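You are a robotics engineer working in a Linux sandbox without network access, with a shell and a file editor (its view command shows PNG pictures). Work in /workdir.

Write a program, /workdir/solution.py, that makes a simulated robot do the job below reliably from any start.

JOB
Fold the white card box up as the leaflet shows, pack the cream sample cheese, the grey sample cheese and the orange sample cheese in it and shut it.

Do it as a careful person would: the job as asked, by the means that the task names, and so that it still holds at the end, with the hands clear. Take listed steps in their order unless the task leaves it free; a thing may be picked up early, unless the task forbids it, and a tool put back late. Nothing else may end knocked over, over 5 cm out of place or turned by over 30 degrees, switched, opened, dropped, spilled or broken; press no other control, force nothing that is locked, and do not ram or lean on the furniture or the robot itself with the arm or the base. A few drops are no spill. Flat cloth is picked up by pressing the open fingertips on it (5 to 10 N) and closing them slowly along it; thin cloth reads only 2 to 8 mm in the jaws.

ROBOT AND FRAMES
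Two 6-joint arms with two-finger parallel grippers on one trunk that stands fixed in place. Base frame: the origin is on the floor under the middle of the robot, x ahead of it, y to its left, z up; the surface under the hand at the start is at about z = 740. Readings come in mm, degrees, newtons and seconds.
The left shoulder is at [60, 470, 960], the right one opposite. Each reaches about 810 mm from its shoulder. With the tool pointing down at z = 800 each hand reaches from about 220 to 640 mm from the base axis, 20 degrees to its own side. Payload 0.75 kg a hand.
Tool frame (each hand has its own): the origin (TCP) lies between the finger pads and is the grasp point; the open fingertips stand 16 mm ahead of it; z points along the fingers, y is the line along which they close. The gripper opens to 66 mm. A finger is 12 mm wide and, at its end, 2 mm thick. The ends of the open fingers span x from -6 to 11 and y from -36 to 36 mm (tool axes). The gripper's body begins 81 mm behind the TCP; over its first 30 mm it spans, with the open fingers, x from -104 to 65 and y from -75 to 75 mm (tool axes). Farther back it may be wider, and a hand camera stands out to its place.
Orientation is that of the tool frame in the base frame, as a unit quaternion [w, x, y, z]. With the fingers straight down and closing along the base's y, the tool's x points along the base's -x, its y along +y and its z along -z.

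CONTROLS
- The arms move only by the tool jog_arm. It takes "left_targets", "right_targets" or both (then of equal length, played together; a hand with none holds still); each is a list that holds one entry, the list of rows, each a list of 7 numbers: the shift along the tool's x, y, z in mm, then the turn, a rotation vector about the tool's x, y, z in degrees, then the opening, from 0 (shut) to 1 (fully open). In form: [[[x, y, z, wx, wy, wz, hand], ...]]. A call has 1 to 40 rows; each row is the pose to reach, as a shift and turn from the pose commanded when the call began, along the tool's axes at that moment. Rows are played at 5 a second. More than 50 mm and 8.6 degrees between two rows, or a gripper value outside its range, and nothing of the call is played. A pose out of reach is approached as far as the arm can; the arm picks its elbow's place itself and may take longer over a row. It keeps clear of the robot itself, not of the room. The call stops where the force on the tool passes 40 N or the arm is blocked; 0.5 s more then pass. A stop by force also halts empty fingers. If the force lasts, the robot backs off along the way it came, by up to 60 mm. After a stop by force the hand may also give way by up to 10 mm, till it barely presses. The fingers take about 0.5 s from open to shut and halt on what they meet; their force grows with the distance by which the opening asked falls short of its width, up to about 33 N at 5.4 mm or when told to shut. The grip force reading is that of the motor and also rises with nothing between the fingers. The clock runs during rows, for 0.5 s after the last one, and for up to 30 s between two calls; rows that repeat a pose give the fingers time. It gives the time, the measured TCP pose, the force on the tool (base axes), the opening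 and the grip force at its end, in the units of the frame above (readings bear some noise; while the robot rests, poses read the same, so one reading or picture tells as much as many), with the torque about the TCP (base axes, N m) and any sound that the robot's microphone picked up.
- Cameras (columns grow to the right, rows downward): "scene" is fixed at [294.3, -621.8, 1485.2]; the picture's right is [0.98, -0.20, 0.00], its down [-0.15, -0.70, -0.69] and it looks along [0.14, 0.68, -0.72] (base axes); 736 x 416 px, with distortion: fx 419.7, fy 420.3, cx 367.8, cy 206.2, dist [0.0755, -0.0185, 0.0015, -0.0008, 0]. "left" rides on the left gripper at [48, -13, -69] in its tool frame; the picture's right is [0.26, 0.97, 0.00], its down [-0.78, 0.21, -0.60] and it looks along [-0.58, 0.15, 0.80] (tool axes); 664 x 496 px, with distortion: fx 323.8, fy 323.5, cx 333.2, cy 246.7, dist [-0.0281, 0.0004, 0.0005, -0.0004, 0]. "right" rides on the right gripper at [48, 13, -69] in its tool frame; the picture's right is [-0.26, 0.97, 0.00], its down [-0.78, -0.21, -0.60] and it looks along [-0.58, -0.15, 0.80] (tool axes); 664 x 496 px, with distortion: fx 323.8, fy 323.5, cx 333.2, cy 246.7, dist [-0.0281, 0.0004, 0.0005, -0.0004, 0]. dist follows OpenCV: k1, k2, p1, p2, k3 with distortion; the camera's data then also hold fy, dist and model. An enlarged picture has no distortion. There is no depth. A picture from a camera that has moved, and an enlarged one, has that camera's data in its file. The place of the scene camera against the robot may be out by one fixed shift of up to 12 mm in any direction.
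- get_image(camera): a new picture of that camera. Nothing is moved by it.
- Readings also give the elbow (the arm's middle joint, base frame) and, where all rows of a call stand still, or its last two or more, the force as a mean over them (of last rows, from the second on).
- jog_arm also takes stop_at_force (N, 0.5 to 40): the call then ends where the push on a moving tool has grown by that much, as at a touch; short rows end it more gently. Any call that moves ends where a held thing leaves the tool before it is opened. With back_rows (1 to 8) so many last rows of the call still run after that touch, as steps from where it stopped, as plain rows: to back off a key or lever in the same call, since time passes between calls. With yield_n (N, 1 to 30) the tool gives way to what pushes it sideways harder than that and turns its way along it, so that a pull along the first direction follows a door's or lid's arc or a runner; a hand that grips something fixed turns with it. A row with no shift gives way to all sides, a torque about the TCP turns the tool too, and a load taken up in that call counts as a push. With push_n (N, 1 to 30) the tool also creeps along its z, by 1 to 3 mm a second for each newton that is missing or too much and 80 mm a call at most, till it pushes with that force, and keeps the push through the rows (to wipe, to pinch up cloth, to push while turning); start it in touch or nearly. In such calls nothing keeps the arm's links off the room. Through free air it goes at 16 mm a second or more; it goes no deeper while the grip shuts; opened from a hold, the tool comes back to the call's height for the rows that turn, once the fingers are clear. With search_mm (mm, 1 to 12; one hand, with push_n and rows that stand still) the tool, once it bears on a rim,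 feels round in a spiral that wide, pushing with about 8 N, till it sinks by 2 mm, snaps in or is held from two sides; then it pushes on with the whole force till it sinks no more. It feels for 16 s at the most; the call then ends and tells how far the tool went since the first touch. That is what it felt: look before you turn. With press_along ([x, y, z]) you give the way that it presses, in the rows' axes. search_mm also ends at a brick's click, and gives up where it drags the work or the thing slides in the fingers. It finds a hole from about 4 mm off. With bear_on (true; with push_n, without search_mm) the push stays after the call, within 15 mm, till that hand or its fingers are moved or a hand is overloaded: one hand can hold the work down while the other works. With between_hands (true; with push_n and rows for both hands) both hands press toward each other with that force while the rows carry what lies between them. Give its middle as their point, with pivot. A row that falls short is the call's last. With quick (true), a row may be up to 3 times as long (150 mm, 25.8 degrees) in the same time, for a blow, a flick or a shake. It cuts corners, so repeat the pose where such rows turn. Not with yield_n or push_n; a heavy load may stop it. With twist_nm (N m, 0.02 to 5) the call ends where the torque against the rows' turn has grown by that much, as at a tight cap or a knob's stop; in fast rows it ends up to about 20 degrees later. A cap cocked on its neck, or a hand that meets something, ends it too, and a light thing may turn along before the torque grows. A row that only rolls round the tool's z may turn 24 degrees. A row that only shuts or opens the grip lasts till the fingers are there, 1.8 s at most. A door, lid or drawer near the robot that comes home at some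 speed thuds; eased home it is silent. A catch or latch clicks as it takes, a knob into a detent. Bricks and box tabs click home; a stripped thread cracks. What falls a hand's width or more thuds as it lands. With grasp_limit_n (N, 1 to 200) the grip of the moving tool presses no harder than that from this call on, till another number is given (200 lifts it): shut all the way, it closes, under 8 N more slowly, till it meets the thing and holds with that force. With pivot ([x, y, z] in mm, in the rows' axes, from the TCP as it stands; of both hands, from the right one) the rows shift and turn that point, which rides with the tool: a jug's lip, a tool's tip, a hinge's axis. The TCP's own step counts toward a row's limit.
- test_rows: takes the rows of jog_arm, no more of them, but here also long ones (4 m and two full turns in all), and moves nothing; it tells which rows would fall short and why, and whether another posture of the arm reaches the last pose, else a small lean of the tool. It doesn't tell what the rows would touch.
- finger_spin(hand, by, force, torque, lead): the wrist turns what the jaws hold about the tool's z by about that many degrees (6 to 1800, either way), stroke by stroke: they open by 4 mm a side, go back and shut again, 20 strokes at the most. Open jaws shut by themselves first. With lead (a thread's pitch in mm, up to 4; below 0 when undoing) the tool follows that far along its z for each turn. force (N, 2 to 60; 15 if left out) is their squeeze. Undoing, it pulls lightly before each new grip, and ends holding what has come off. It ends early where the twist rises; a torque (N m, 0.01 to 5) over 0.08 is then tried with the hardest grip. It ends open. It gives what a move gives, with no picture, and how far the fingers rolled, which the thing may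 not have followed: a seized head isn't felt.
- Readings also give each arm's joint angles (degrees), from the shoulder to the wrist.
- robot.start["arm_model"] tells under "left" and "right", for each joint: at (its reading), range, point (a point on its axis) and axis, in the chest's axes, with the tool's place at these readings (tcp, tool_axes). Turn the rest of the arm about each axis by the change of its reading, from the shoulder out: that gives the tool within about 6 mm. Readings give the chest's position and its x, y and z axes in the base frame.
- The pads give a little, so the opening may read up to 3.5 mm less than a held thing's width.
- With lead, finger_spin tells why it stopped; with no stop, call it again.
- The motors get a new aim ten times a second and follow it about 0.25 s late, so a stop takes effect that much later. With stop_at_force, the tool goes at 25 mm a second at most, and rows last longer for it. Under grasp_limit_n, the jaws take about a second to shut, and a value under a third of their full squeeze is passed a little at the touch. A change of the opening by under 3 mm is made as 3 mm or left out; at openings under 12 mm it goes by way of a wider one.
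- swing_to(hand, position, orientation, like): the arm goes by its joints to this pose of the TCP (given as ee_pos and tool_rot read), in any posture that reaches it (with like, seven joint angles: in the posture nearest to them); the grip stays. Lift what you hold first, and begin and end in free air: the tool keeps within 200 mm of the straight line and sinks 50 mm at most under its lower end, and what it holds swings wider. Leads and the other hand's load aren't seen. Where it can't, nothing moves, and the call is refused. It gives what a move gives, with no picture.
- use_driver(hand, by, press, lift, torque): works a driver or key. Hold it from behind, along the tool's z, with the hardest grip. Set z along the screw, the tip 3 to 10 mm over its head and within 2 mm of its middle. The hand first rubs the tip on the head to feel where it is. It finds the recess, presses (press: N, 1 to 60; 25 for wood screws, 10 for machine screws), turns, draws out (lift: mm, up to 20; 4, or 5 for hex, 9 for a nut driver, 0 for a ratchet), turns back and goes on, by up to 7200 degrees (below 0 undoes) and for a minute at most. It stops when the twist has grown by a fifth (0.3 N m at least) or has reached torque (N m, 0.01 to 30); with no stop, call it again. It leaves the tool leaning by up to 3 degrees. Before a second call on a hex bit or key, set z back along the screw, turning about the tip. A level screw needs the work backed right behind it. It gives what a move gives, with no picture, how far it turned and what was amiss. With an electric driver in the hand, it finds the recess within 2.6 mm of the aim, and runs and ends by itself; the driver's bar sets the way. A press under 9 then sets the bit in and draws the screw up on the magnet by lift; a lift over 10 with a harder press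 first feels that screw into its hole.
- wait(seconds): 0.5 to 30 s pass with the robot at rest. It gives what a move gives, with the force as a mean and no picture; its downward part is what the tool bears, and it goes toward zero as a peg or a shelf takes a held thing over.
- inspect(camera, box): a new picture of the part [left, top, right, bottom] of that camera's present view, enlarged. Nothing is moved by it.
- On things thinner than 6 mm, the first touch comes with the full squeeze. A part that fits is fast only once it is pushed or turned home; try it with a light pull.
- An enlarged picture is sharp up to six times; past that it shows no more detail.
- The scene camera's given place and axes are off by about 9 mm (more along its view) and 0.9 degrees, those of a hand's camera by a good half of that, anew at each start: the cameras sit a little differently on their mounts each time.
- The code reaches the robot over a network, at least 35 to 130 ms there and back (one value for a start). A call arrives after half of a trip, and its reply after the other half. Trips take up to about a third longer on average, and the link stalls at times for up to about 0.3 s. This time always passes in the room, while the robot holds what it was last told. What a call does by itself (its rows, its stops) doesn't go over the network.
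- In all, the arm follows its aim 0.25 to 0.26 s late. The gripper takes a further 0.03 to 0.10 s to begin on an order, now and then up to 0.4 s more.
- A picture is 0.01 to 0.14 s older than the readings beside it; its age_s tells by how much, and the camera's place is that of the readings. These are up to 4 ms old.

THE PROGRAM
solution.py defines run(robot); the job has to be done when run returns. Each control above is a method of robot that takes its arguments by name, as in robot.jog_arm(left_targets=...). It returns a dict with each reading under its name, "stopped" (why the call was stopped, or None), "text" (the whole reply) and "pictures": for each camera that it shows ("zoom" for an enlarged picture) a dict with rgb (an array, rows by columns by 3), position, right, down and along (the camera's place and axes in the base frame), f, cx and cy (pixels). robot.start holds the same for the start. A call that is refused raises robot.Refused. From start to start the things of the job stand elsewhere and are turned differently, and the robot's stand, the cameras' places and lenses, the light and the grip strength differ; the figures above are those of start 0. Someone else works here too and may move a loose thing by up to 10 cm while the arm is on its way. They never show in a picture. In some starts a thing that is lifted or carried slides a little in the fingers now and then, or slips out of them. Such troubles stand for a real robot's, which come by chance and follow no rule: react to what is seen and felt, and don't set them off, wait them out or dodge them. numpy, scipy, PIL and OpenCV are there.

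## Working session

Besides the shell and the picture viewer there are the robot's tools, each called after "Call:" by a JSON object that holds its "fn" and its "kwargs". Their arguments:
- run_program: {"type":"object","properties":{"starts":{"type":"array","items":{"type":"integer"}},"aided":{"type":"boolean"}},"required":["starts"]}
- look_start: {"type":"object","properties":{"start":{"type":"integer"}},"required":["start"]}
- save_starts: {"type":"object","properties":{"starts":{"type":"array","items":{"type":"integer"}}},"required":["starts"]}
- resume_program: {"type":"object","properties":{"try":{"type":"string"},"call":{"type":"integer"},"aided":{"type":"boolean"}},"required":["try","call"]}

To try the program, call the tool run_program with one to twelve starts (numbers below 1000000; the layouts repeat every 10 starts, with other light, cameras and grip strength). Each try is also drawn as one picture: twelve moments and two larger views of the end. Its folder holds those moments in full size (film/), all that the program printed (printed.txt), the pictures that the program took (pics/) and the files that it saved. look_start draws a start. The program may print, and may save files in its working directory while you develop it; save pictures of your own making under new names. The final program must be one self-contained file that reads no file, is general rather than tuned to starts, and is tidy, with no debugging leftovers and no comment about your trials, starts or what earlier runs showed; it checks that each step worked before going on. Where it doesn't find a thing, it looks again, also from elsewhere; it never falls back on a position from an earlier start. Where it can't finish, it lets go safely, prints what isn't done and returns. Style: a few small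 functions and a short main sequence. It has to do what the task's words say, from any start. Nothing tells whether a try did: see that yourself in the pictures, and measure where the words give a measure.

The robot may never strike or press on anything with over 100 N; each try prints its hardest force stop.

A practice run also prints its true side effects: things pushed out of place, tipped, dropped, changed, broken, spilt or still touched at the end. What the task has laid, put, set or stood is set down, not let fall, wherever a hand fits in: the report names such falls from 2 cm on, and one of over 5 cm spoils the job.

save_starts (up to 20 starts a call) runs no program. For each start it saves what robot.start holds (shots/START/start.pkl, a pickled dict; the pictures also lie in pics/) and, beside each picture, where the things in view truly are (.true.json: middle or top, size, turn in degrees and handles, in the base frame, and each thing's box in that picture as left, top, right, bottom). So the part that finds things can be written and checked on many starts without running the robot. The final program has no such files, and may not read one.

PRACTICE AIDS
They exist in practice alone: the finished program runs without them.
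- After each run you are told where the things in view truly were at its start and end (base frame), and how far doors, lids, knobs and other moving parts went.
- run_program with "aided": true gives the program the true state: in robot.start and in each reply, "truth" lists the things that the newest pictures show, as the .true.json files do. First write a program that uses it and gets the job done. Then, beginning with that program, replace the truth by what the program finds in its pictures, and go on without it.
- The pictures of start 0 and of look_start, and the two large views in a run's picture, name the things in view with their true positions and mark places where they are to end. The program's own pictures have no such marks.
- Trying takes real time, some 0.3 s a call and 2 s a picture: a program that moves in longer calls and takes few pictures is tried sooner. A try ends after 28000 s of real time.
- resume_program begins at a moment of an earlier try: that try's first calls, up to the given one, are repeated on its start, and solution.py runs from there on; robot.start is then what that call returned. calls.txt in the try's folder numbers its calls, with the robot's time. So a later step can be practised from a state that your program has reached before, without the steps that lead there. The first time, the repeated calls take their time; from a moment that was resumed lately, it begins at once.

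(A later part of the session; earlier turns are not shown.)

```bash
cd /workdir && cat src/f_stance.py src/g_fold.py
```

```text
# ---------------------------------------------------------------- holding and folding card

HOLD_FORCE = 16.0
TABLE_FRICTION = 0.3
SLIDE_SLIP = 1.12  # the fingers go this much farther than the card that they slide


class Stance:
    """A hand's attitude in a frame: fingers along -z, jaws along x, leaning toward +y by lean degrees."""

    def __init__(self, frame, lean=0.0, facing=1):
        self.frame, self.lean, self.facing = frame, lean, facing

    def aim(self, x, z, finger, opening, roll=0.0, y=0.0, push=(0, 0, 0), grip=None):
        """The outer (1) or inner (-1) fingertip at x, y, z; a roll above 0 raises the outer one."""
        axes = self.frame[:3, :3]
        hand = axes @ (turn(Y, -roll) @ turn(X, self.lean))[:3, :3]
        corner = 2.5 + 8 * np.clip(-self.facing * self.lean / 5, -1, 1)
        return Aim(apply(self.frame, (x, y, z)), -hand[:, 2], self.facing * hand[:, 0],
                   (corner, self.facing * finger * (opening / 2 + 1), 16), opening if grip is None else grip,
                   axes @ push)

    def span(self, inner, outer, push=(0, 0)):
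        """Both fingertips at given x, z."""
        x, z = np.subtract(outer, inner)
        return self.aim(*inner, -1, np.hypot(x, z) - 2, np.degrees(np.arctan2(z, x)), 0, (push[0], 0, push[1]))


def crease_frame(state, name):
    """Frame on a panel's crease: x along the unfolded panel, z off the inner face of the panel it hangs on."""
    parent, point, axis, _ = PANELS[name]
    frame = motion(point)
    frame[:3, :3] = np.column_stack([np.cross(Z, axis), -axis, Z])
    return panel_poses(state["folds"], box_pose(state))[parent] @ frame


def on_arc(angle, radius, behind=0.0):
    """Place in a crease frame of a point behind the outer face of a panel at this angle."""
    a = np.radians(angle)
    return radius * np.cos(a) + behind * np.sin(a), radius * np.sin(a) - behind * np.cos(a)


def pressing(side, point, force=0.0, drag=(0, 0, 0)):
    """Nearly shut fingertips on a point, pressing down; the hand leans as far as its reach needs."""
    reach = np.linalg.norm((point - SHOULDER[side])[:2])
    axes = leaning(side, point, np.interp(reach, (590, 690), (15, 45))).pose[:3, :3]
    return Aim(point, axes[:, 2], axes[:, 1], (10.5, 0, 16), 8, np.add(drag, (0, 0, -force)))


def slide_box(rig, goal, spots, force=10.0):
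    """Press both hands on the card and slide it over the table to goal (x, y, yaw), sideways first."""
    start = rig.state["box"]
    change = np.r_[goal[:2], start[2:5], goal[2]] - start

    def at(side, part, height=0.0):
        box = start + SLIDE_SLIP * change * [part ** 2, part * (2 - part), 0, 0, 0, part ** 2]
        return apply(box_pose({"box": box}), (*spots[side], HALF_CARD + height))

    def dragging(side, part):
        return pressing(side, at(side, part), force, TABLE_FRICTION * force * unit(at(side, part) - at(side, part - 0.2)))

    rig.move(**{side: [pressing(side, at(side, 0, h)) for h in (90, 15)] for side in SIDES})
    glance(rig)
    rig.move(50, **{side: [pressing(side, at(side, 0), f) for f in (0, force / 2, force)] for side in SIDES})
    rig.move(70, **{side: [dragging(side, part) for part in np.linspace(0, 1, 7)] for side in SIDES})
    rig.move(70, **{side: [pressing(side, at(side, 1, h), f)
                           for h, f in ((0, force), (0, force / 2), (0, 0), (15, 0), (90, 0))] for side in SIDES})
    rig.state["box"] = start + change


def drag_box(rig, goal):
    """Take the box by its locked front wall and draw it over the table to goal (x, y, yaw)."""
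    def aim(box, height, opening):
        return Stance(crease_frame(dict(rig.state, box=box), "front"), -18).aim(-3.5, height, 0, opening)

    start = rig.state["box"]
    end = np.r_[goal[:2], start[2:5], goal[2]]
    rig.move(options={"grasp_limit_n": 12}, left=[aim(start, height, 28) for height in (130, 68)])
    glance(rig)
    rig.move(60, left=[aim(start, 30, 28)] + [aim(start, 30, 0)] * 6)
    rig.move(60, left=[aim(start + (end - start) * part, 30, 0) for part in np.linspace(0, 1, 6)])
    rig.move(80, left=[aim(end, height, 26) for height in (30, 30, 30, 70, 130)])
    rig.state["box"] = end


class Hold:
    """One hand that pins the card to the table while the other works."""

    def __init__(self, rig, side, spot, lean=35, facing=1, force=HOLD_FORCE, run_in=0, roll=0):
        self.rig, self.side, self.force, self.run_in, self.roll = rig, side, force, run_in, roll
        self.stance = Stance(box_pose(rig.state) @ motion((*spot, HALF_CARD)), -OUTWARD[side] * lean, facing)

    def aim(self, height=0.0, share=1.0, drag=(0, 0, 0), short=0.0):
        aim = self.stance.aim(0, height, -np.sign(self.roll), 8, self.roll, OUTWARD[self.side] * short)
        aim.push = np.add(drag, (0, 0, -self.force * share))
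        return aim

    def above(self):
        return self.aim(100, 0, short=50 + self.run_in)

    def __enter__(self):
        self.rig.move(**{self.side: [self.above(), self.aim(10, 0, short=self.run_in)]})
        glance(self.rig)
        self.rig.move(50, **{self.side: [self.aim(8, 0)] + [self.aim(0, share) for share in (0, 0.5, 1)]})
        return self

    def __exit__(self, failure, *_):
        if failure is None:
            self.rig.move(150, **{self.side: [self.aim(0, 0.5), self.aim(0, 0), self.aim(8, 0), self.aim(10, 0, short=self.run_in), self.above()]})

    def against(self, speed, side, aims, options=None):
        """Move the other hand, and take up the sideways push that it gives."""
        self.rig.move(speed, options, **{side: aims, self.side: [self.aim(drag=aim.push * [-0.7, -0.7, 0]) for aim in aims]})


def pry_up(hold, side, stance, length, y, force, roll=24):
    """Pin the card beside a crease with one finger, and lift the panel's edge with the other till it stays up."""
    def aim(turned, width, z=HALF_CARD, press=0.0, shove=0.0, grip=None):
        return stance.aim(pin, z + max(turned, 0) / 20, -1, width, turned, y, shove * inward - press * Z, grip)

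    def span(turned):
        return -pin * np.cos(np.radians(turned)) + np.sqrt(length ** 2 - (pin * np.sin(np.radians(turned))) ** 2)

    rig, pin = hold.rig, max(length - 62, -16)
    inward = unit((apply(np.linalg.inv(stance.frame), hold.stance.frame[:3, 3]) - (length, y, 0)) * (1, 1, 0))
    rig.move(**{side: [aim(0, FULL_OPENING, 70)]})
    for level in (-2.3, -2.3, -3, -1.7, -3, -2.3):
        rig.move(options={"grasp_limit_n": 14}, **{side: [aim(level, FULL_OPENING, 14)]})
        rig.move(40, **{side: [aim(level, FULL_OPENING, press=share * force) for share in (0, 0.5, 1)]})
        hold.against(40, side, [aim(level - i / 20, span(0), press=force, shove=2 * i, grip=0) for i in (1, 2, 3)])
        hold.against(60, side, [aim(turned, span(turned), press=force, shove=np.interp(turned, (12, 30), (7, 3)), grip=0)
                                for turned in np.arange(1, roll, 3.2)])
        width = rig.reading[side + "_gripper_width"]
        held = width > length * 0.6 and rig.reading[side + "_finger_force"] > 4
        hold.against(80, side, [aim(roll, span(roll), press=force / 2, grip=0), aim(roll, span(roll) + 4),
                                aim(roll, span(roll) + 4, 14), aim(roll / 2, FULL_OPENING, 45)])
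        if held:
            return
    raise Failed("the edge of a panel could not be lifted")


def crease_push(angle, radius, stiffness):
    """The force in a crease frame that holds a panel at this angle."""
    force = stiffness * np.radians(6 + 0.45 * angle) * 1000 / radius
    return -force * np.sin(np.radians(angle)), 0, force * np.cos(np.radians(angle))


class Sweep:
    """A fingertip that gets under the lifted edge of a panel and carries it round its crease."""

    def __init__(self, rig, side, stance, length, y, start, rolls=(-12, -12), stiffness=0.24, knuckle=0.0):
        self.rig, self.side, self.stance, self.length, self.y = rig, side, stance, length, y
        self.start, self.rolls, self.stiffness, self.knuckle = start, rolls, stiffness, knuckle

    def aim(self, angle, clear=0.0):
        roll = np.interp(angle, (self.start, 50), self.rolls)
        ramp = np.radians(min(5 - roll, 90 - angle))
        overlap = np.interp(angle, (self.start, 60), (self.length * np.sin(np.radians(self.start)) - 1.5, 13))
        x, z = np.sum([on_arc(0.42 * angle, self.knuckle), on_arc(angle, self.length - self.knuckle, HALF_CARD + clear),
                       (-overlap * np.sin(ramp) - np.interp(angle, (self.start, 70), (4, 0)), -overlap * np.cos(ramp))], 0)
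        return self.stance.aim(x, z, 1, np.interp(angle, (40, 100, 125), (62, 26, 13)), roll, self.y,
                               crease_push(angle, self.length - 8, self.stiffness * (clear == 0)))

    def beyond(self, height, short=10.0, press=0.0):
        return self.stance.aim(self.length + short, height, 1, 62, self.rolls[0], self.y, (0, 0, -press))

    def carry(self, hold, top):
        self.rig.move(options={"grasp_limit_n": 200}, **{self.side: [self.beyond(60), self.beyond(20)]})
        self.rig.move(50, **{self.side: [self.beyond(1), self.beyond(1, press=2), self.beyond(1, -2, 2)]})
        hold.against(70, self.side, [self.aim(angle) for angle in np.linspace(self.start, top, 2 + top // 11)])

    def leave(self, top):
        back = [self.aim(angle, 6) for angle in np.linspace(top - 10, top / 2, 5)]
        self.rig.move(120, **{self.side: back + [self.stance.aim(self.length + 5, 85, 1, 26, self.rolls[1], self.y)]})


def fold_ear(hold, side, s, end, pinch):
    """Swing an ear in with one finger and pinch it toward its wall, so that it springs back to a right angle."""
    frame = box_pose(hold.rig.state) @ motion((s * 76.5, end * 78.4, 0), (0, 0, 90 - 90 * s))
    stance = Stance(frame, -s * end * 42, s)

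    def aim(inner, along, z, outer, push=(0, 0)):
        return stance.aim(inner, z, -1, outer - inner, 0, s * end * along, (push[0], s * end * push[1], 0))

    hold.rig.move(**{side: [aim(33, 50, 75, 41), aim(33, 50, 17, 41)]})
    hold.against(80, side, [aim(20, 50, 18, 38), aim(-5, 45, 20, 34, (-0.8, -0.4)), aim(-25, 30, 23, 32, (-0.7, -1.2)),
                            aim(-35, 9, 25, 28, (0, -2)), aim(-33, -12, 24, 14, (1, -2.2)), aim(-23, -25, 22, 3, (0, -1.7))])
    hold.against(60, side, [aim(1 - pinch, -31, 22, 1, (-1, -0.5))] * 4)
    hold.against(80, side, [aim(-23, -25, 22, 1.5, (-1, -1)), aim(-29, -16, 28, 1.5, (-0.7, -1))])
    hold.against(80, side, [aim(-29, -12, 55, 2), aim(-30, 20, 85, 10)])


def on_roll(wall, curl, radius):
    """Place in the front crease's frame of a point on the inner wall's outer face."""
    return np.sum([on_arc(wall, 49), on_arc(wall + min(curl - 15, 90), 7), on_arc(wall + curl, radius, HALF_CARD)], 0)


def lift_hook(hold, hook):
    """Take the hook between the fingers and lift the front wall off the table with it."""
    stance = Stance(crease_frame(hold.rig.state, "front"), -22, 1)

    def aim(wall, opening, height=26, lift=0.0):
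        x, z = np.add(on_arc(wall, 49), on_arc(hook + wall / 2, height))
        return stance.aim(x + 1, z, 0, opening, hook - 90 + wall / 2, 0, (0, 0, lift))

    hold.rig.move(left=[aim(0, 56, 90), aim(0, 56)])
    hold.rig.move(left=[aim(0, 0)] * 3)
    hold.against(60, "left", [aim(wall, 0, lift=4) for wall in (5, 15, 27, 40)])
    hold.rig.robot.wait(seconds=4)
    hold.against(80, "left", [aim(28, 0), aim(20, 0), aim(18, 50), aim(14, 50, 80)])


def behind_front(frame, angle, clear=(0, 0)):
    """The outer finger behind the front wall at this angle, the inner one over the hook."""
    x, z = on_arc(angle, 39, HALF_CARD)
    push = np.add(crease_push(angle, 40, 0.24 * min(1, 65 / angle)), (0, 0, -2 * (angle > 60))) * (not any(clear))
    return Stance(frame).aim(x + clear[0], max(z, 6) + clear[1], 1, FULL_OPENING, np.interp(angle, (60, 88), (-55, -40)), 0, push)


def raise_front(hold, frame, start, top):
    hold.rig.move(left=[behind_front(frame, start, clear) for clear in ((40, 80), (24, 35), (18, 6))])
    hold.rig.move(60, left=[behind_front(frame, start, (x, 0)) for x in (16, 4)])
    hold.against(60, "left", [behind_front(frame, angle) for angle in np.linspace(start + 12, top, (top - start) // 11)])


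def leave_front(rig, frame):
    rig.move(80, left=[behind_front(frame, angle, (3, 0)) for angle in (75, 60, 45)]
             + [behind_front(frame, 40, clear) for clear in ((20, 6), (50, 60))])


def roll_over(hold, frame):
    """One finger keeps the front wall upright, while the other presses the inner wall down past the ears."""
    rig, bias, height = hold.rig, 0.0, 0.0
    for curl, radius, inward, down in ((62, 30, 3.5, 0), (82, 30, 2.5, 2), (100, 30, 1, 3), (115, 31, 0, 4),
                                       (130, 33, 0, 5), (145, 34, 0, 4), (160, 35, 0, 3)):
        x, z = on_roll(87, curl, radius)
        stance = Stance(frame, np.interp(curl, (82, 130), (0, -14)))
        for _ in range(5):
            drop = max(z - 39, min(height, z + 12) - 39, 0)
            aim = stance.aim(x, z, -1, np.hypot(3 - x, drop), -np.degrees(np.arctan2(drop, 3 - x)), 0,
                             (bias - inward, 0, -down))
            hold.against(40, "left", [aim])
            reached, _, height = apply(np.linalg.inv(frame) @ rig.pose("left"), aim.tip)
            blocked = curl >= 115 and height > 46
            bias = np.clip(bias - 0.3 * (reached - x) + 1.5 * blocked, -3, 4)
            if not blocked:
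                break
        else:
            raise Failed("the inner wall is stuck on the ears")


def lock_front(rig, stance):
    """Pinch the double wall and rock it: leaning out lifts the tabs over the floor, leaning in drives them home."""
    def aim(roll, width=10, press=0.0):
        return stance.aim(1 - width / 2, 14, 0, 0, roll, 0, (0, 0, -press))

    rig.move(40, left=[aim(2, 18)] * 5)
    clicks = 0
    for out in (-9, -6, -11, -6, -9):
        rig.move(40, left=[aim(roll, 12) for roll in (0, out / 3, out * 2 / 3, out, out, -4, -4)])
        clicks += rig.reading["text"].count("click")
        rig.move(40, left=[aim(roll, 10, press) for roll, press in ((-1, 3), (2, 7), (5, 11), (8, 13), (8, 13))])
        clicks += rig.reading["text"].count("click")
        if clicks >= 2:
            break
    rig.move(80, left=[aim(0), stance.aim(-4, 14, 0, 30), stance.aim(-4, 70, 0, 30), stance.aim(-4, 70, 0, 4)])
    rig.move(40, left=[stance.aim(-4, z, 0, 4, 0, 0, (0, 0, -press))
                       for z, press in ((70, 0), (70, 0), (58, 0), (51, 7), (51, 14), (51, 14), (51, 5), (70, 0))])


def on_flap(frame, wall, clear=(0, 0)):
    """The outer finger on the outside of the standing flap, with back wall and lid in line at this angle."""
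    x, z = np.add(on_arc(wall, 202), on_arc(wall + 68, 20, HALF_CARD)) + clear
    return Stance(frame, 0, -1).aim(x, z, 1, FULL_OPENING, np.interp(wall, (0, 90), (-45, -30)))


# ---------------------------------------------------------------- the folding steps

def fold(rig, name):
    return rig.state["folds"][FOLDS.index(name)]


def bend_panel(hold, name, length, y, s, top, dwell, stiffness):
    """Lift a panel at the far (1) or near (-1) side, or the flap (0), with the right hand and hold it overbent."""
    rig, facing = hold.rig, s or -1
    pry_lean, force, lean = {1: (4, 18, 30), -1: (0, 12, -8), 0: (0, 12, 0)}[s]
    if fold(rig, name) < 9:
        pry_up(hold, "right", Stance(crease_frame(rig.state, name), pry_lean, facing), length, y, force)
        rig.state = with_folds(rig.state, {name: 18})
        glance(rig)
    sweep = Sweep(rig, "right", Stance(crease_frame(rig.state, name), lean, facing), length, y, 12, stiffness=stiffness)
    sweep.carry(hold, top)
    rig.robot.wait(seconds=dwell)
    sweep.leave(top)


def raise_side(rig, s):
    with Hold(rig, "left", (0, 45), 35, -1) as hold:
        bend_panel(hold, ("side", s), 49.5, -50 * s, s, 148 + 2 * s, 30, 0.24)


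def turn_back_ear(rig, s):
    with Hold(rig, "left", (0, 45), 35, -1) as hold:
        fold_ear(hold, "right", s, -1, 7)


def turn_front_ear(rig, s):
    with Hold(rig, "right", (0, -25), 20) as hold:
        fold_ear(hold, "left", s, 1, 22)


def curl_front(rig):
    """Fold rim and inner wall back over the front wall while that lies flat, so that they stay as a hook."""
    if fold(rig, "rim") + fold(rig, "inner") < 7:
        with Hold(rig, "right", (0, -25), 20) as hold:
            pry_up(hold, "left", Stance(crease_frame(rig.state, "rim"), -24), 54.1, -12, 10, roll=34)
        rig.state = with_folds(rig.state, {"rim": 10, "inner": 8})
        glance(rig)
    sweep = Sweep(rig, "left", Stance(crease_frame(rig.state, "rim")), 55, -58, 9, (-31, -42), 0.13, 7)
    rig.move(left=[sweep.beyond(60)])
    with Hold(rig, "right", (0, 89), 35, force=13, run_in=30) as hold:
        sweep.carry(hold, 135)
        rig.robot.wait(seconds=10)
        sweep.leave(135)


def lift_front(rig):
    """Bring the front wall up against the ears, and leave it standing off the table."""
    with Hold(rig, "right", (0, -15), 25) as hold:
        if fold(rig, "front") < 10:
            lift_hook(hold, fold(rig, "rim") + fold(rig, "inner"))
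            rig.state = with_folds(rig.state, {"front": 12})
            glance(rig)
        frame = crease_frame(rig.state, "front")
        raise_front(hold, frame, 8, 91)
        rig.robot.wait(seconds=10)
        leave_front(rig, frame)


def close_front(rig):
    """Roll the inner wall over the ears and click its tabs home."""
    with Hold(rig, "right", (0, -108), 20) as hold:
        frame = crease_frame(rig.state, "front")
        raise_front(hold, frame, 40, 87)
        roll_over(hold, frame)
        lock_front(rig, Stance(frame, -14))


def bend_wing(rig, s):
    with Hold(rig, "left", (0, -155), 30, -1, roll=20) as hold:
        bend_panel(hold, ("wing", s), 42, -245 * s, s, 160, 4, 0.2)


def bend_flap(rig):
    with Hold(rig, "left", (0, -155), 30, -1, roll=20) as hold:
        bend_panel(hold, "flap", 41.7, 0, 0, 96, 2, 0.13)


def raise_back(rig):
    """Carry the lid up by its flap till the back wall stands against the ears."""
    with Hold(rig, "left", (0, 15), 24, -1):
        frame = crease_frame(rig.state, "back")
        rig.move(right=[on_flap(frame, 0, clear) for clear in ((60, 70), (40, 10), (22, -3))])
        rig.move(60, right=[on_flap(frame, 0)])
        rig.move(120, right=[on_flap(frame, wall) for wall in range(10, 101, 10)])
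        rig.robot.wait(seconds=15)
        rig.move(150, right=[on_flap(frame, wall) for wall in range(90, 41, -12)])
        rig.move(150, right=[on_flap(frame, 42, (10, 60))])
```

```bash
cd /workdir && cat src/h_find.py src/h_pack.py src/i_shut.py src/y_main.py; cat mk.py; cat dev/f2.py; cat dev/devlib.py
```

```text
# ---------------------------------------------------------------- finding the cheeses

CHEESES = {"cream": -0.25, "grey": -0.45, "orange": 0.36}  # log of red over blue, less that of the table
CHEESE_MIDDLE = 18.0
SURE_CHEESE = 0.56


def cheese_score(state, view, name, places, gap):
    """For each place, the share of a cheese's outline that has its colour inside and another colour outside."""
    sight = unit_rows(places - view.camera(state)[:3, 3])[:, None]
    across, angles = unit_rows(np.cross(sight, X)), np.radians(np.arange(0, 360, 12))[:, None]
    out = np.cos(angles) * across + np.sin(angles) * np.cross(sight, across)
    rim = places[:, None] + 18 * unit_rows(out * (1, 1, 0)) + 10 * np.sign(out) * Z + 8 * out
    colour = cv2.GaussianBlur(np.dstack([view.wood, 0.4 * np.log(view.rgb[..., 1] + 20)]), (0, 0), 1.2)
    colour -= np.median(colour[view.wood > 0.35], 0)
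    pixels = [view.project(state, rim + step * out) for step in (-15, -gap, gap)]
    core, inner, outer = (sample(colour, p) for p in pixels)
    like = np.exp(-((core[..., 0] - CHEESES[name]) / 0.15) ** 2 - ((inner[..., 0] - CHEESES[name]) / 0.3) ** 2)
    contrast = np.tanh(np.linalg.norm(inner - outer, axis=2) / 0.17) * (inner[..., 1] > -0.4)
    seen = sample(view.clear, pixels[1]) * sample(view.clear, pixels[2])
    return (like * contrast * seen).sum(1) / np.maximum(seen.sum(1), 0.7 * len(angles))


def spot_cheese(state, view, name, middle, reach):
    """The best place for a cheese within reach mm of a point, and its score."""
    for reach, step, gap in ((reach, 6, 6), (6, 1, 2)):
        steps = np.arange(-reach, reach + 0.1, step)
        places = np.array([(middle[0] + x, middle[1] + y, TABLE_Z + CHEESE_MIDDLE) for x in steps for y in steps])
        scores = cheese_score(state, view, name, places, gap)
        middle = places[scores.argmax()]
    return middle - CHEESE_MIDDLE * Z, cheese_score(state, view, name, middle[None], 4)[0]


def find_cheese(rig, name, near=()):
    """Look for a cheese with the left hand's camera from one place after another, then with the scene camera."""
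    for x, y in (*near, (400, 250), (590, 250), (520, 80), (330, 90), (520, 400)):
        rig.move(left=[watch_pose("left", np.array([x, y, TABLE_Z]))])
        place, score = spot_cheese(rig.state, rig.view("left"), name, (x, y), 180)
        if score > SURE_CHEESE:
            return place
    rig.move(**{side: [rest_pose(side)] for side in SIDES})
    place, score = spot_cheese(rig.state, rig.scene_view(np.array([500, 130, TABLE_Z]), 330), name, (500, 130), 300)
    if score < SURE_CHEESE:
        raise Failed(f"the {name} cheese is not to be seen")
    return place


# ---------------------------------------------------------------- packing the cheeses

CHEESE_GRIP = 4.0
PLACES = dict(zip(CHEESES, ((-31, -28, 0), (31, -28, 0), (0, 26, -85))))  # x, y, hand's heading, in the box frame


class Stand:
    """Where a cheese stands, and from which heading the left hand takes it there."""

    def __init__(self, point, heading=None):
        away = point - SHOULDER["left"]
        self.point, self.heading = point, np.degrees(np.arctan2(away[1], away[0])) if heading is None else heading

    def aim(self, lean, height=0.0, opening=None, back=0.0):
        axes = (turn(Z, self.heading) @ turn(Y, -lean))[:3, :3]
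        return Aim(self.point + (20 + height) * Z, -axes[:, 2], axes[:, 1], (2.5, 0, 9 + back), opening)

    def least_lean(self, rig):
        spare = motion(10 * unit((self.point - SHOULDER["left"]) * (1, 1, 0)))
        for lean in range(6, 61, 2):
            if all(rig.solve("left", spare @ self.aim(lean, height).pose) is not None for height in (0, 70)):
                return lean
        raise Failed("a cheese is out of reach")


def place_in_box(rig, name):
    x, y, heading = PLACES[name]
    return Stand(apply(box_pose(rig.state), (x, y, HALF_CARD)), rig.state["box"][5] + heading)


def stand_at(rig, name, place):
    """How to take a cheese at this place: in the box, with the fingers clear of the walls and the packed ones."""
    def room(heading):
        fingers = inside + np.outer((1, -1), turn(Z, heading)[:2, 1] * 38)
        packed = [PLACES[other][:2] for other in list(PLACES)[:list(PLACES).index(name)]]
        return min([62 - abs(fingers).max()] + [np.linalg.norm(fingers - p, axis=1).min() - 32 for p in packed])

    inside = apply(np.linalg.inv(box_pose(rig.state)), place)[:2]
    if abs(inside).max() > 75:
        return Stand(place)
    return Stand(place, rig.state["box"][5] + max(range(-105, 16, 15), key=room))


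def reach_cheese(rig, name, place, least_lean):
    """Bring the open fingers just over a cheese, until two looks agree on its place; gives stand and lean."""
    for _ in range(6):
        stand = stand_at(rig, name, place)
        lean = max(stand.least_lean(rig), least_lean)
        rig.move(options={"grasp_limit_n": CHEESE_GRIP}, left=[stand.aim(lean, 15, FULL_OPENING, 35 + lean / 2)])
        seen, score = spot_cheese(rig.state, rig.view("left"), name, place, 108)
        if score < SURE_CHEESE:
            rig.move(left=[stand.aim(lean, 70, FULL_OPENING, 35)])
            seen = find_cheese(rig, name, [place[:2]])
        elif np.linalg.norm(seen - place) < 4:
            return Stand(seen, stand.heading), lean
        place = seen
    raise Failed(f"the {name} cheese does not stay in its place")


def check_grip(rig):
    if not 42 < rig.reading["left_gripper_width"] < 58:
        raise Failed("no cheese is in the fingers")


def carry_cheese(rig, name, place, end):
    """Take a cheese gently by its rind and set it down at another stand."""
    start, lean = reach_cheese(rig, name, place, end.least_lean(rig) - 4)
    end_lean = max(end.least_lean(rig), lean - 6)
    rig.move(80, left=[start.aim(lean, 0, None, 25)] + [start.aim(lean)] * 2 + [start.aim(lean, 0, 0)] * 8)
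    check_grip(rig)
    rig.move(120, left=[start.aim(lean, 66), end.aim(end_lean, 63)])
    check_grip(rig)
    rig.move(60, left=[end.aim(end_lean, height) for height in (8, 2, 0)])
    rig.move(80, left=[end.aim(end_lean, 0, 58)] * 3)
    rig.move(80, left=[end.aim(end_lean, 70, 58)])


def is_packed(rig, name, views):
    """Whether a picture of the box shows this cheese at its place."""
    point = place_in_box(rig, name).point
    return any(spot_cheese(rig.state, view, name, point, 6)[1] > 0.45 for view in views)


def make_room(rig):
    """Set aside any cheese that stands where the left hand has to work."""
    places = {name: find_cheese(rig, name) for name in CHEESES}
    spots = [np.array([x, y, TABLE_Z]) for x in range(370, 561, 10) for y in (250, 280, 310)]
    for name, place in places.items():
        if place[0] < 570 and place[1] < 205:
            places[name] = max(spots, key=lambda p: min(np.linalg.norm(p - q) for q in places.values()))
            carry_cheese(rig, name, place, Stand(places[name]))


# ---------------------------------------------------------------- shutting the lid

AJAR = 151  # degrees by which the lid has turned in all while its flap is folded in


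def on_lid(angle, radius):
    """Place in the back crease's frame of a fingertip on the lid, which has turned so far in all."""
    return np.add(on_arc(min(angle, 90), 49), on_arc(angle, radius, HALF_CARD + 1))


def before_front(front, clear=0.0, height=41.0, push=0.0):
    return front.aim(2.5 + clear, height, -1, 8, -52, 0, (-push, 0, 0))


def behind_lid(back, angle, forward, down):
    """One finger on the lid and one behind the back wall."""
    return back.span(on_lid(angle, 52), (2.5, 40), (-forward, -down))


def felt_lid_angle(rig, back):
    """How far the lid has turned, by where the finger on it has got to."""
    tip = back.aim(0, 0, -1, rig.reading["right_gripper_width"]).tip
    x, _, z = apply(np.linalg.inv(back.frame) @ rig.pose("right"), tip)
    return np.degrees(np.arctan2(z - 49, x)) % 360 + 2


def lower_lid(rig, back, front):
    """Push the lid over from behind, while the left hand keeps the box from sliding."""
    rig.move(options={"grasp_limit_n": 200}, left=[before_front(front, 40, 120), before_front(front, 14)],
             right=[back.aim(x, z, -1, 8, -70) for x, z in ((240, 170), (230, 75), (160, 65))])
    glance(rig)
    pushes = []
    for angle, radius, roll, opening, force in (
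            (32, 135, -70, 8, 0), (50, 115, -66, 8, 0.4), (70, 88, -60, 8, 0.9), (90, 62, -54, 24, 1.5),
            (105, 48, -46, 48, 3), (120, 47, -38, 66, 3.5), (135, 48, -32, 66, 3.5), (AJAR - 2, 50, -30, 66, 3)):
        push = -force * np.sin(np.radians(angle)), 0, force * np.cos(np.radians(angle))
        pushes.append(back.aim(*on_lid(angle, radius), -1, opening, roll, 0, push))
    rig.move(70, left=[before_front(front, push=0.6 * np.hypot(*aim.push[:2])) for aim in pushes], right=pushes)
    rig.move(30, left=[before_front(front, push=4)] * 3, right=[behind_lid(back, AJAR, 5, 2)] * 3)


def tuck_flap(rig, back, front):
    """With the right hand behind the box, fold the flap in with the left and draw it down behind the front wall."""
    def tucking(upper, short=0.0, push=0.0):
        return front.span(upper, (2.5 + short, 40 + min(short, 25) * 0.6), (-push, 0))

    def against_flap(bent):
        x, z = on_lid(lid, 153) + on_arc(lid + bent, 29, HALF_CARD + 1)
        return -163 - x, z

    rig.move(80, left=[before_front(front, 5), before_front(front, 45), tucking((45, 105), 60)],
             right=[behind_lid(back, AJAR, 0, 1.5)] * 3)
    lid, flap = np.clip(felt_lid_angle(rig, back), 148, 160), min(fold(rig, "flap"), 55)
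    rig.move(80, left=[tucking(np.add(against_flap(flap - 22), (dx, 0)), 30 + dx) for dx in (25, 0)])
    rig.move(30, left=[tucking(against_flap(bent), short, push) for bent, short, push in
                       ((flap, 22, 0), (72, 13, 1.5), (86, 5, 3), (lid - 55, 0, 5), (lid - 52, 0, 7))],
             right=[behind_lid(back, AJAR, forward, 1) for forward in (0, 1, 3, 5, 7)])
    rig.move(30, left=[tucking((x, z), 0, 7) for x, z in ((-15, 78), (-15, 68), (-14, 58))],
             right=[behind_lid(back, angle, 7, down) for angle, down in ((158, 2), (164, 2.5), (169, 3))])
    rig.move(40, left=[tucking((-13 + short, 57 + min(short, 22)), short, push)
                       for short, push in ((0, 6), (4, 3), (10, 0), (30, 0))],
             right=[behind_lid(back, angle, forward, down)
                    for angle, forward, down in ((170, 5, 6), (172, 2, 8), (175, 0, 10), (179, 0, 11))])


def shut_lid(rig):
    back, front = Stance(crease_frame(rig.state, "back"), 0, -1), Stance(crease_frame(rig.state, "front"))
    lower_lid(rig, back, front)
    tuck_flap(rig, back, front)
    rig.robot.wait(seconds=10)
    rig.move(60, right=[behind_lid(back, 179, 0, 3), back.span((-48, 62), (8, 46)), back.span((-30, 130), (26, 114))],
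             left=[before_front(front, clear, height) for clear, height in ((35, 60), (40, 80), (50, 140))])


# ---------------------------------------------------------------- the job

TRIES = 4
WORK_YAW = 3.0

# Where the box lies for a step (its y), and how it is brought there.
FLAT = (-75, partial(slide_box, spots={"left": (0, 50), "right": (0, -200)}))
HOOKED = (-75, partial(slide_box, spots={"left": (0, -25), "right": (0, -230)}))
LOCKED = (35, drag_box)

# What to do, where, and for each panel its least, usual and largest angle afterwards.
FOLDING = (
    *((partial(raise_side, s=s), FLAT, {("side", s): (76, 87, 105)}) for s in (1, -1)),
    *((partial(turn_back_ear, s=s), FLAT, {("back ear", s): (75, 90, 115)}) for s in (-1, 1)),
    *((partial(turn_front_ear, s=s), FLAT, {("front ear", s): (68, 82, 110)}) for s in (-1, 1)),
    (curl_front, FLAT, {"rim": (30, 60, 100), "inner": (-10, 14, 60)}),
    (lift_front, HOOKED, {"front": (28, 48, 95)}),
    (close_front, HOOKED, {"front": (83, 89, 97), "rim": (60, 90, 120), "inner": (65, 89, 120)}),
    *((partial(bend_wing, s=s), LOCKED, {("wing", s): (83, 92, 115)}) for s in (1, -1)),
    (bend_flap, LOCKED, {"flap": (35, 55, 85)}),
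    (raise_back, LOCKED, {"back": (22, 40, 95)}),
)
SHUTTING = (shut_lid, LOCKED, {"back": (80, 88, 97), "lid": (85, 93, 102), "flap": (70, 87, 130)})


def find_blank(rig):
    views = calibrate(rig)
    rig.work_x = np.clip(table_edge(rig.state, views) + 66, 400, 408)


def keep_trying(rig, action, trouble):
    for _ in range(TRIES):
        with one_try(rig):
            return action(rig)
    raise Failed(trouble)


def place_box(rig, y, bring, slack=1.0):
    """Bring the box to where both hands can work on it, unless it is there."""
    for _ in range(4):
        x_now, y_now, yaw = rig.state["box"][[0, 1, 5]]
        if max(abs(x_now - rig.work_x) / 11, abs(y_now - y) / 14, abs(yaw - WORK_YAW + 1) / 6.5) < slack:
            return
        bring(rig, (rig.work_x, y, WORK_YAW))
        survey(rig)


def fold_step(rig, action, place, angles):
    for attempt in range(TRIES):
        with one_try(rig):
            place_box(rig, *place, 0.7 if attempt else 1)
            action(rig)
        survey(rig, {name: usual for name, (_, usual, _) in angles.items()})
        if all(least <= fold(rig, name) <= largest for name, (least, _, largest) in angles.items()):
            return
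    raise Failed(f"these panels are not folded: {list(angles)}")


def pack_cheese(rig, name):
    for _ in range(TRIES):
        with one_try(rig):
            place_box(rig, *LOCKED, 2)
            carry_cheese(rig, name, find_cheese(rig, name), place_in_box(rig, name))
        if is_packed(rig, name, survey(rig)):
            return
    raise Failed(f"the {name} cheese is not in the box")


def run(robot):
    rig = Rig(robot)
    to_do = ["folding the box", *(f"packing the {name} cheese" for name in CHEESES), "shutting the box"]
    try:
        keep_trying(rig, find_blank, "the flat box was not found")
        keep_trying(rig, make_room, "the cheeses were not found, or are in the way")
        survey(rig)
        for step in FOLDING:
            fold_step(rig, *step)
        to_do.pop(0)
        for name in CHEESES:
            pack_cheese(rig, name)
            to_do.pop(0)
        fold_step(rig, *SHUTTING)
        print("The box is folded, packed and shut.")
    except (Failed, robot.Refused) as why:
        let_go(rig)
        print(f"Not done: {', '.join(to_do)} ({why}).")
#!/usr/bin/env python3
"""mk.py experiment.py [checkpoint.pkl]: build a practice solution.py"""
import sys,glob,pickle,base64,zlib
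s=''.join(open(f).read() for f in sorted(glob.glob('/workdir/src/[a-y]_*.py')))+open('/workdir/dev/devlib.py').read()
if len(sys.argv)>2:
    exec(open('/workdir/dev/getck.py').read()); d=getck(sys.argv[2])
    s+='\nBLOB=%r\n'%base64.b64encode(zlib.compress(pickle.dumps(d))).decode(); print('resume at call',d['n'])
else: s+='\nBLOB=None\n'
s+=open(sys.argv[1]).read()
compile(s,'solution.py','exec'); open('/workdir/solution.py','w').write(s)
OVERRIDE=True

import pickle, base64, zlib, time
np.set_printoptions(precision=2, suppress=True, linewidth=200)
TN={'right side':('side',-1),'left side':('side',1),'right front ear':('front ear',-1),'left front ear':('front ear',1),'right back ear':('back ear',-1),'left back ear':('back ear',1),'right lid wing':('wing',-1),'left lid wing':('wing',1),'front wall':'front','wall top':'rim','inner wall':'inner','back wall':'back','lid':'lid','lid flap':'flap'}
def short(n): return n if isinstance(n,str) else ''.join(w[0] for w in n[0].split())+'-+'[n[1]>0]
def truth(rig):
    T=list(SEEN.values()) or rig.reading.get('truth') or []
    ang={TN[t['name'][15:]]:t['now'] for t in T if 'now' in t}
    b=[t for t in T if t['name']=='white card box']
    return (None if not b else np.array([*b[0]['centre'],b[0]['tilt'],0,b[0]['yaw']%360-180])),ang
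LAST={}; SEEN={}
def tell(rig,tag=''):
    b,ang=truth(rig)
    s=f"[{rig.robot.n}] {tag} t={rig.reading['t']:.0f} {None if b is None else ','.join(f'{v:.0f}' for v in b[[0,1,5]])} "+' '.join(f'{short(k)}={v:.0f}' for k,v in ang.items() if abs(v-LAST.get(k,0))>1.5); LAST.update(ang)
    for h in SIDES:
        e=(rig.pose(h)[:3,3]-rig.goal(h)[:3,3])
        if rig.pose(h)[2,3]<900 and (h,e.round(0).tolist())!=LAST.get(h): s+=f" |{h[0]} {','.join(f'{v:.0f}' for v in e)} F{np.linalg.norm(rig.reading[h+'_ft_force']):.0f} w{rig.reading[h+'_gripper_width']:.0f}"
        LAST[h]=(h,e.round(0).tolist())
    snd=[l for l in rig.reading['text'].split('\n') if not l.startswith(('t:','left_','right_','chest','left joints','right joints'))]
    print(s,*snd)
class Count:
    def __init__(s,r,n=0): s._r=r; s.n=n; s.start=r.start; s.Refused=r.Refused
    def __getattr__(s,k):
        f=getattr(s._r,k)
        def g(**kw):
            s.n+=1; r=f(**kw)
            if r.get('truth') is not None: SEEN.update({t['name']:t for t in r['truth']})
            return r
        return g
def checkpoint(rig,name=''): logit(rig); print('checkpoint',name,'call',rig.robot.n)
def restore(robot,blob):
    d=pickle.loads(zlib.decompress(base64.b64decode(blob))); rig=Rig(Count(robot,d.pop('n')))
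    for h,v in d.pop('hands').items():
        if 'row' not in v: v['row']=np.r_[v['q'],v['opening'],np.zeros(6)]
        rig.hands[h].__dict__.update({k:v[k] for k in('row','command','lag')})
    sc=d.pop('scene0'); sc['rgb']=np.zeros((416,736,3),np.uint8)
    rig.robot.start=dict(robot.start,pictures={'scene':sc}); rig.__dict__.update(d); return rig
def keep(view,name):
    pickle.dump((view.name,view.lens,view.q),open(f'view_{name}.pkl','wb'))
def B(rig,u,v,h): return apply(box_pose(rig.state),(u,v,h))
def Bd(rig,d): return box_pose(rig.state)[:3,:3]@np.array(d,float)
def snap(rig,r=170,mid=(0,0,20)): return rig.scene_view(B(rig,*mid),r)
def relocate(rig,search=False):
    v=rig.scene_view(B(rig,0,-70,0),260); b,ang=truth(rig)
    for k,a in ang.items(): rig.state['folds'][FOLDS.index(k)]=a
    if search: rig.state=search_box(rig.state,v,40,12)
    rig.state,_=fit(rig.state,[v],{'box':BOX_LOOSE}); print('located',rig.state['box'],agreement(rig.state,[v]))
DRY=False
def shot(*a,**k): pass
def setf(rig,name,a): rig.state['folds'][FOLDS.index(name)]=a
def grip(rig,h,w,limit=None,rows=3):
    hd=rig.hands[h]; hd.row=hd.row.copy(); hd.row[6]=w
    if DRY: return
    rig.play({h:[(hd.command,w/66)]*rows},**({} if limit is None else {'grasp_limit_n':limit}))
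def ang(rig,name): return rig.state['folds'][FOLDS.index(name)] if DRY else truth(rig)[1].get(name,np.nan)
def tipat(rig,h,tip): return apply(np.linalg.inv(box_pose(rig.state)),apply(rig.pose(h),tip)).round(1) if not DRY else 0
LOG={}
def pack(rig):
    d={k:v for k,v in rig.__dict__.items() if k not in('robot','reading','hands')}
    d['hands']={h:dict(rig.hands[h].__dict__) for h in SIDES}; d['n']=rig.robot.n
    d['reading']={k:v for k,v in rig.reading.items() if k!='pictures'}; d['scene0']={k:v for k,v in rig.robot.start['pictures']['scene'].items() if k!='rgb'}
    return pickle.dumps(d)
def logit(rig):
    with open('log.pkl','ab') as f: pickle.dump((rig.robot.n,pack(rig)),f)
_play0=Rig.play
def _logplay(self,aims,**k):
    try: _play0(self,aims,**k)
    finally: logit(self)
Rig.play=_logplay
_run0=run
def run(robot):
    rig=restore(robot,BLOB) if BLOB else Rig(Count(robot))
    if 'main' not in globals():
        global Rig_
        Rig_=Rig; globals()['Rig']=lambda r:rig
        try: return _run0(robot)
        finally: globals()['Rig']=Rig_
    try: main(rig)
    except Failed as e: print('FAILED',e)
def truebox(rig):
    if DRY: return
    b,a=truth(rig)
    if b is not None: rig.state['box'][[0,1,5]]=b[[0,1,5]]+[2,3,.6]
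def A(rig,p,pointing,closing,tip=(3,0,16),w=None,push=(0,0,0)): return Aim(B(rig,*p),Bd(rig,pointing),Bd(rig,closing),tip,w,Bd(rig,push))
QUIET=set()
def note(rig,tag):
    if tag not in QUIET: tell(rig,'  '+tag)
def tipnote(rig,tag,h,st):
    if tag in QUIET: return
    if DRY: return tell(rig,tag)
    w=rig.reading[h+'_gripper_width']; M=np.linalg.inv(st.frame)@rig.pose(h); c=st.aim(0,0,1,0).tip[0]; f=st.facing; b,a=truth(rig)
    print(f'  [{rig.robot.n}] {tag} w={w:.1f} F={rig.reading[h+"_finger_force"]}',apply(M,(c,-f*w/2,16))[[0,2]].round(1),apply(M,(c,f*w/2,16))[[0,2]].round(1),' '.join(f'{short(k)}={v:.0f}' for k,v in a.items() if abs(v-LAST.get(k,0))>1.5))
def held(rig,h,*a,**k):
    H=Hold(rig,h,*a,**k); H.stance.frame[:3,3]+=apply(rig.goal(h),H.aim().tip)-H.stance.frame[:3,3]; return H
def vdump(views): return [(v.name,{k:(cv2.imencode('.png',x)[1] if k=='rgb' else x) for k,x in v.lens.items()},v.q) for v in views]
def fulltruth(rig):
    b,a=truth(rig); rig.__dict__.setdefault('tf',{}).update(a)
    if b is not None: rig.tb=b
    rig.__dict__.setdefault('tc',{}).update({t['name'].split()[0]:t['centre'] for t in SEEN.values() if 'cheese' in t['name']})
OVERRIDE=False
_cal0,_upd0,_step0,_pack0,_spot0=calibrate,update_box,fold_step,pack_cheese,spot_cheese
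def calibrate(rig):
    views=_cal0(rig); rig.reading=rig.robot.wait(seconds=.5); fulltruth(rig); rig.off=rig.state['box'][[0,1,5]]-rig.tb[[0,1,5]] if 'tb' in rig.__dict__ else 0
    print('cal off',np.round(rig.off,1),'agree %.2f'%min(agreement(rig.state,[v])[0] for v in views),'edge',table_edge(rig.state,views)); return views
def update_box(rig,views,expected):
    before=rig.state; ok=_upd0(rig,views,expected); fulltruth(rig); aided='tb' in rig.__dict__ and bool(SEEN)
    tb=rig.tb[[0,1,5]]+rig.off if aided else rig.state['box'][[0,1,5]]
    pickle.dump((vdump(views),before,expected,tb,dict(rig.tf) if aided else dict(zip(FOLDS,rig.state['folds'])),rig.tc,rig.state),open(f'look_{rig.robot.n:03d}.pkl','wb'))
    e=rig.state['box'][[0,1,5]]-tb; bad={n:rig.tf[n] for n,a in zip(FOLDS,rig.state['folds']) if aided and n in rig.tf and abs(a-rig.tf[n])>13 and (n in expected or n not in('rim','inner'))}
    if not ok or abs(e).max()>4 or set(bad)&set(expected): print(f'  [{rig.robot.n}] LOOK',ok,e.round(),'%.2f %d'%agreement(rig.state,views),' '.join(f'{short(n)}:{fold(rig,n):.0f}/{a:.0f}' for n,a in bad.items()))
    if aided and OVERRIDE:
        rig.state=with_folds(rig.state,bad); ok=True
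        if abs(e).max()>4: rig.state['box']=rig.state['box'].copy(); rig.state['box'][[0,1,5]]=tb
    if not DRY: logit(rig)
    return ok
def fold_step(rig,action,place,angles):
    try: _step0(rig,action,place,angles)
    finally: print(f"[{rig.robot.n}] {','.join(f'{v:.0f}' for v in rig.state['box'][[0,1,5]])}",*(f'{short(n)}={fold(rig,n):.0f}'+(f'/{rig.tf[n]:.0f}' if n in rig.__dict__.get('tf',{}) else '') for n in angles),end='; ')
def pack_cheese(rig,name):
    _pack0(rig,name); print(f'[{rig.robot.n}] {name}',*([apply(np.linalg.inv(box_pose(rig.state)),rig.tc[name]).round()] if name in rig.__dict__.get('tc',{}) else []),end='; ')
```

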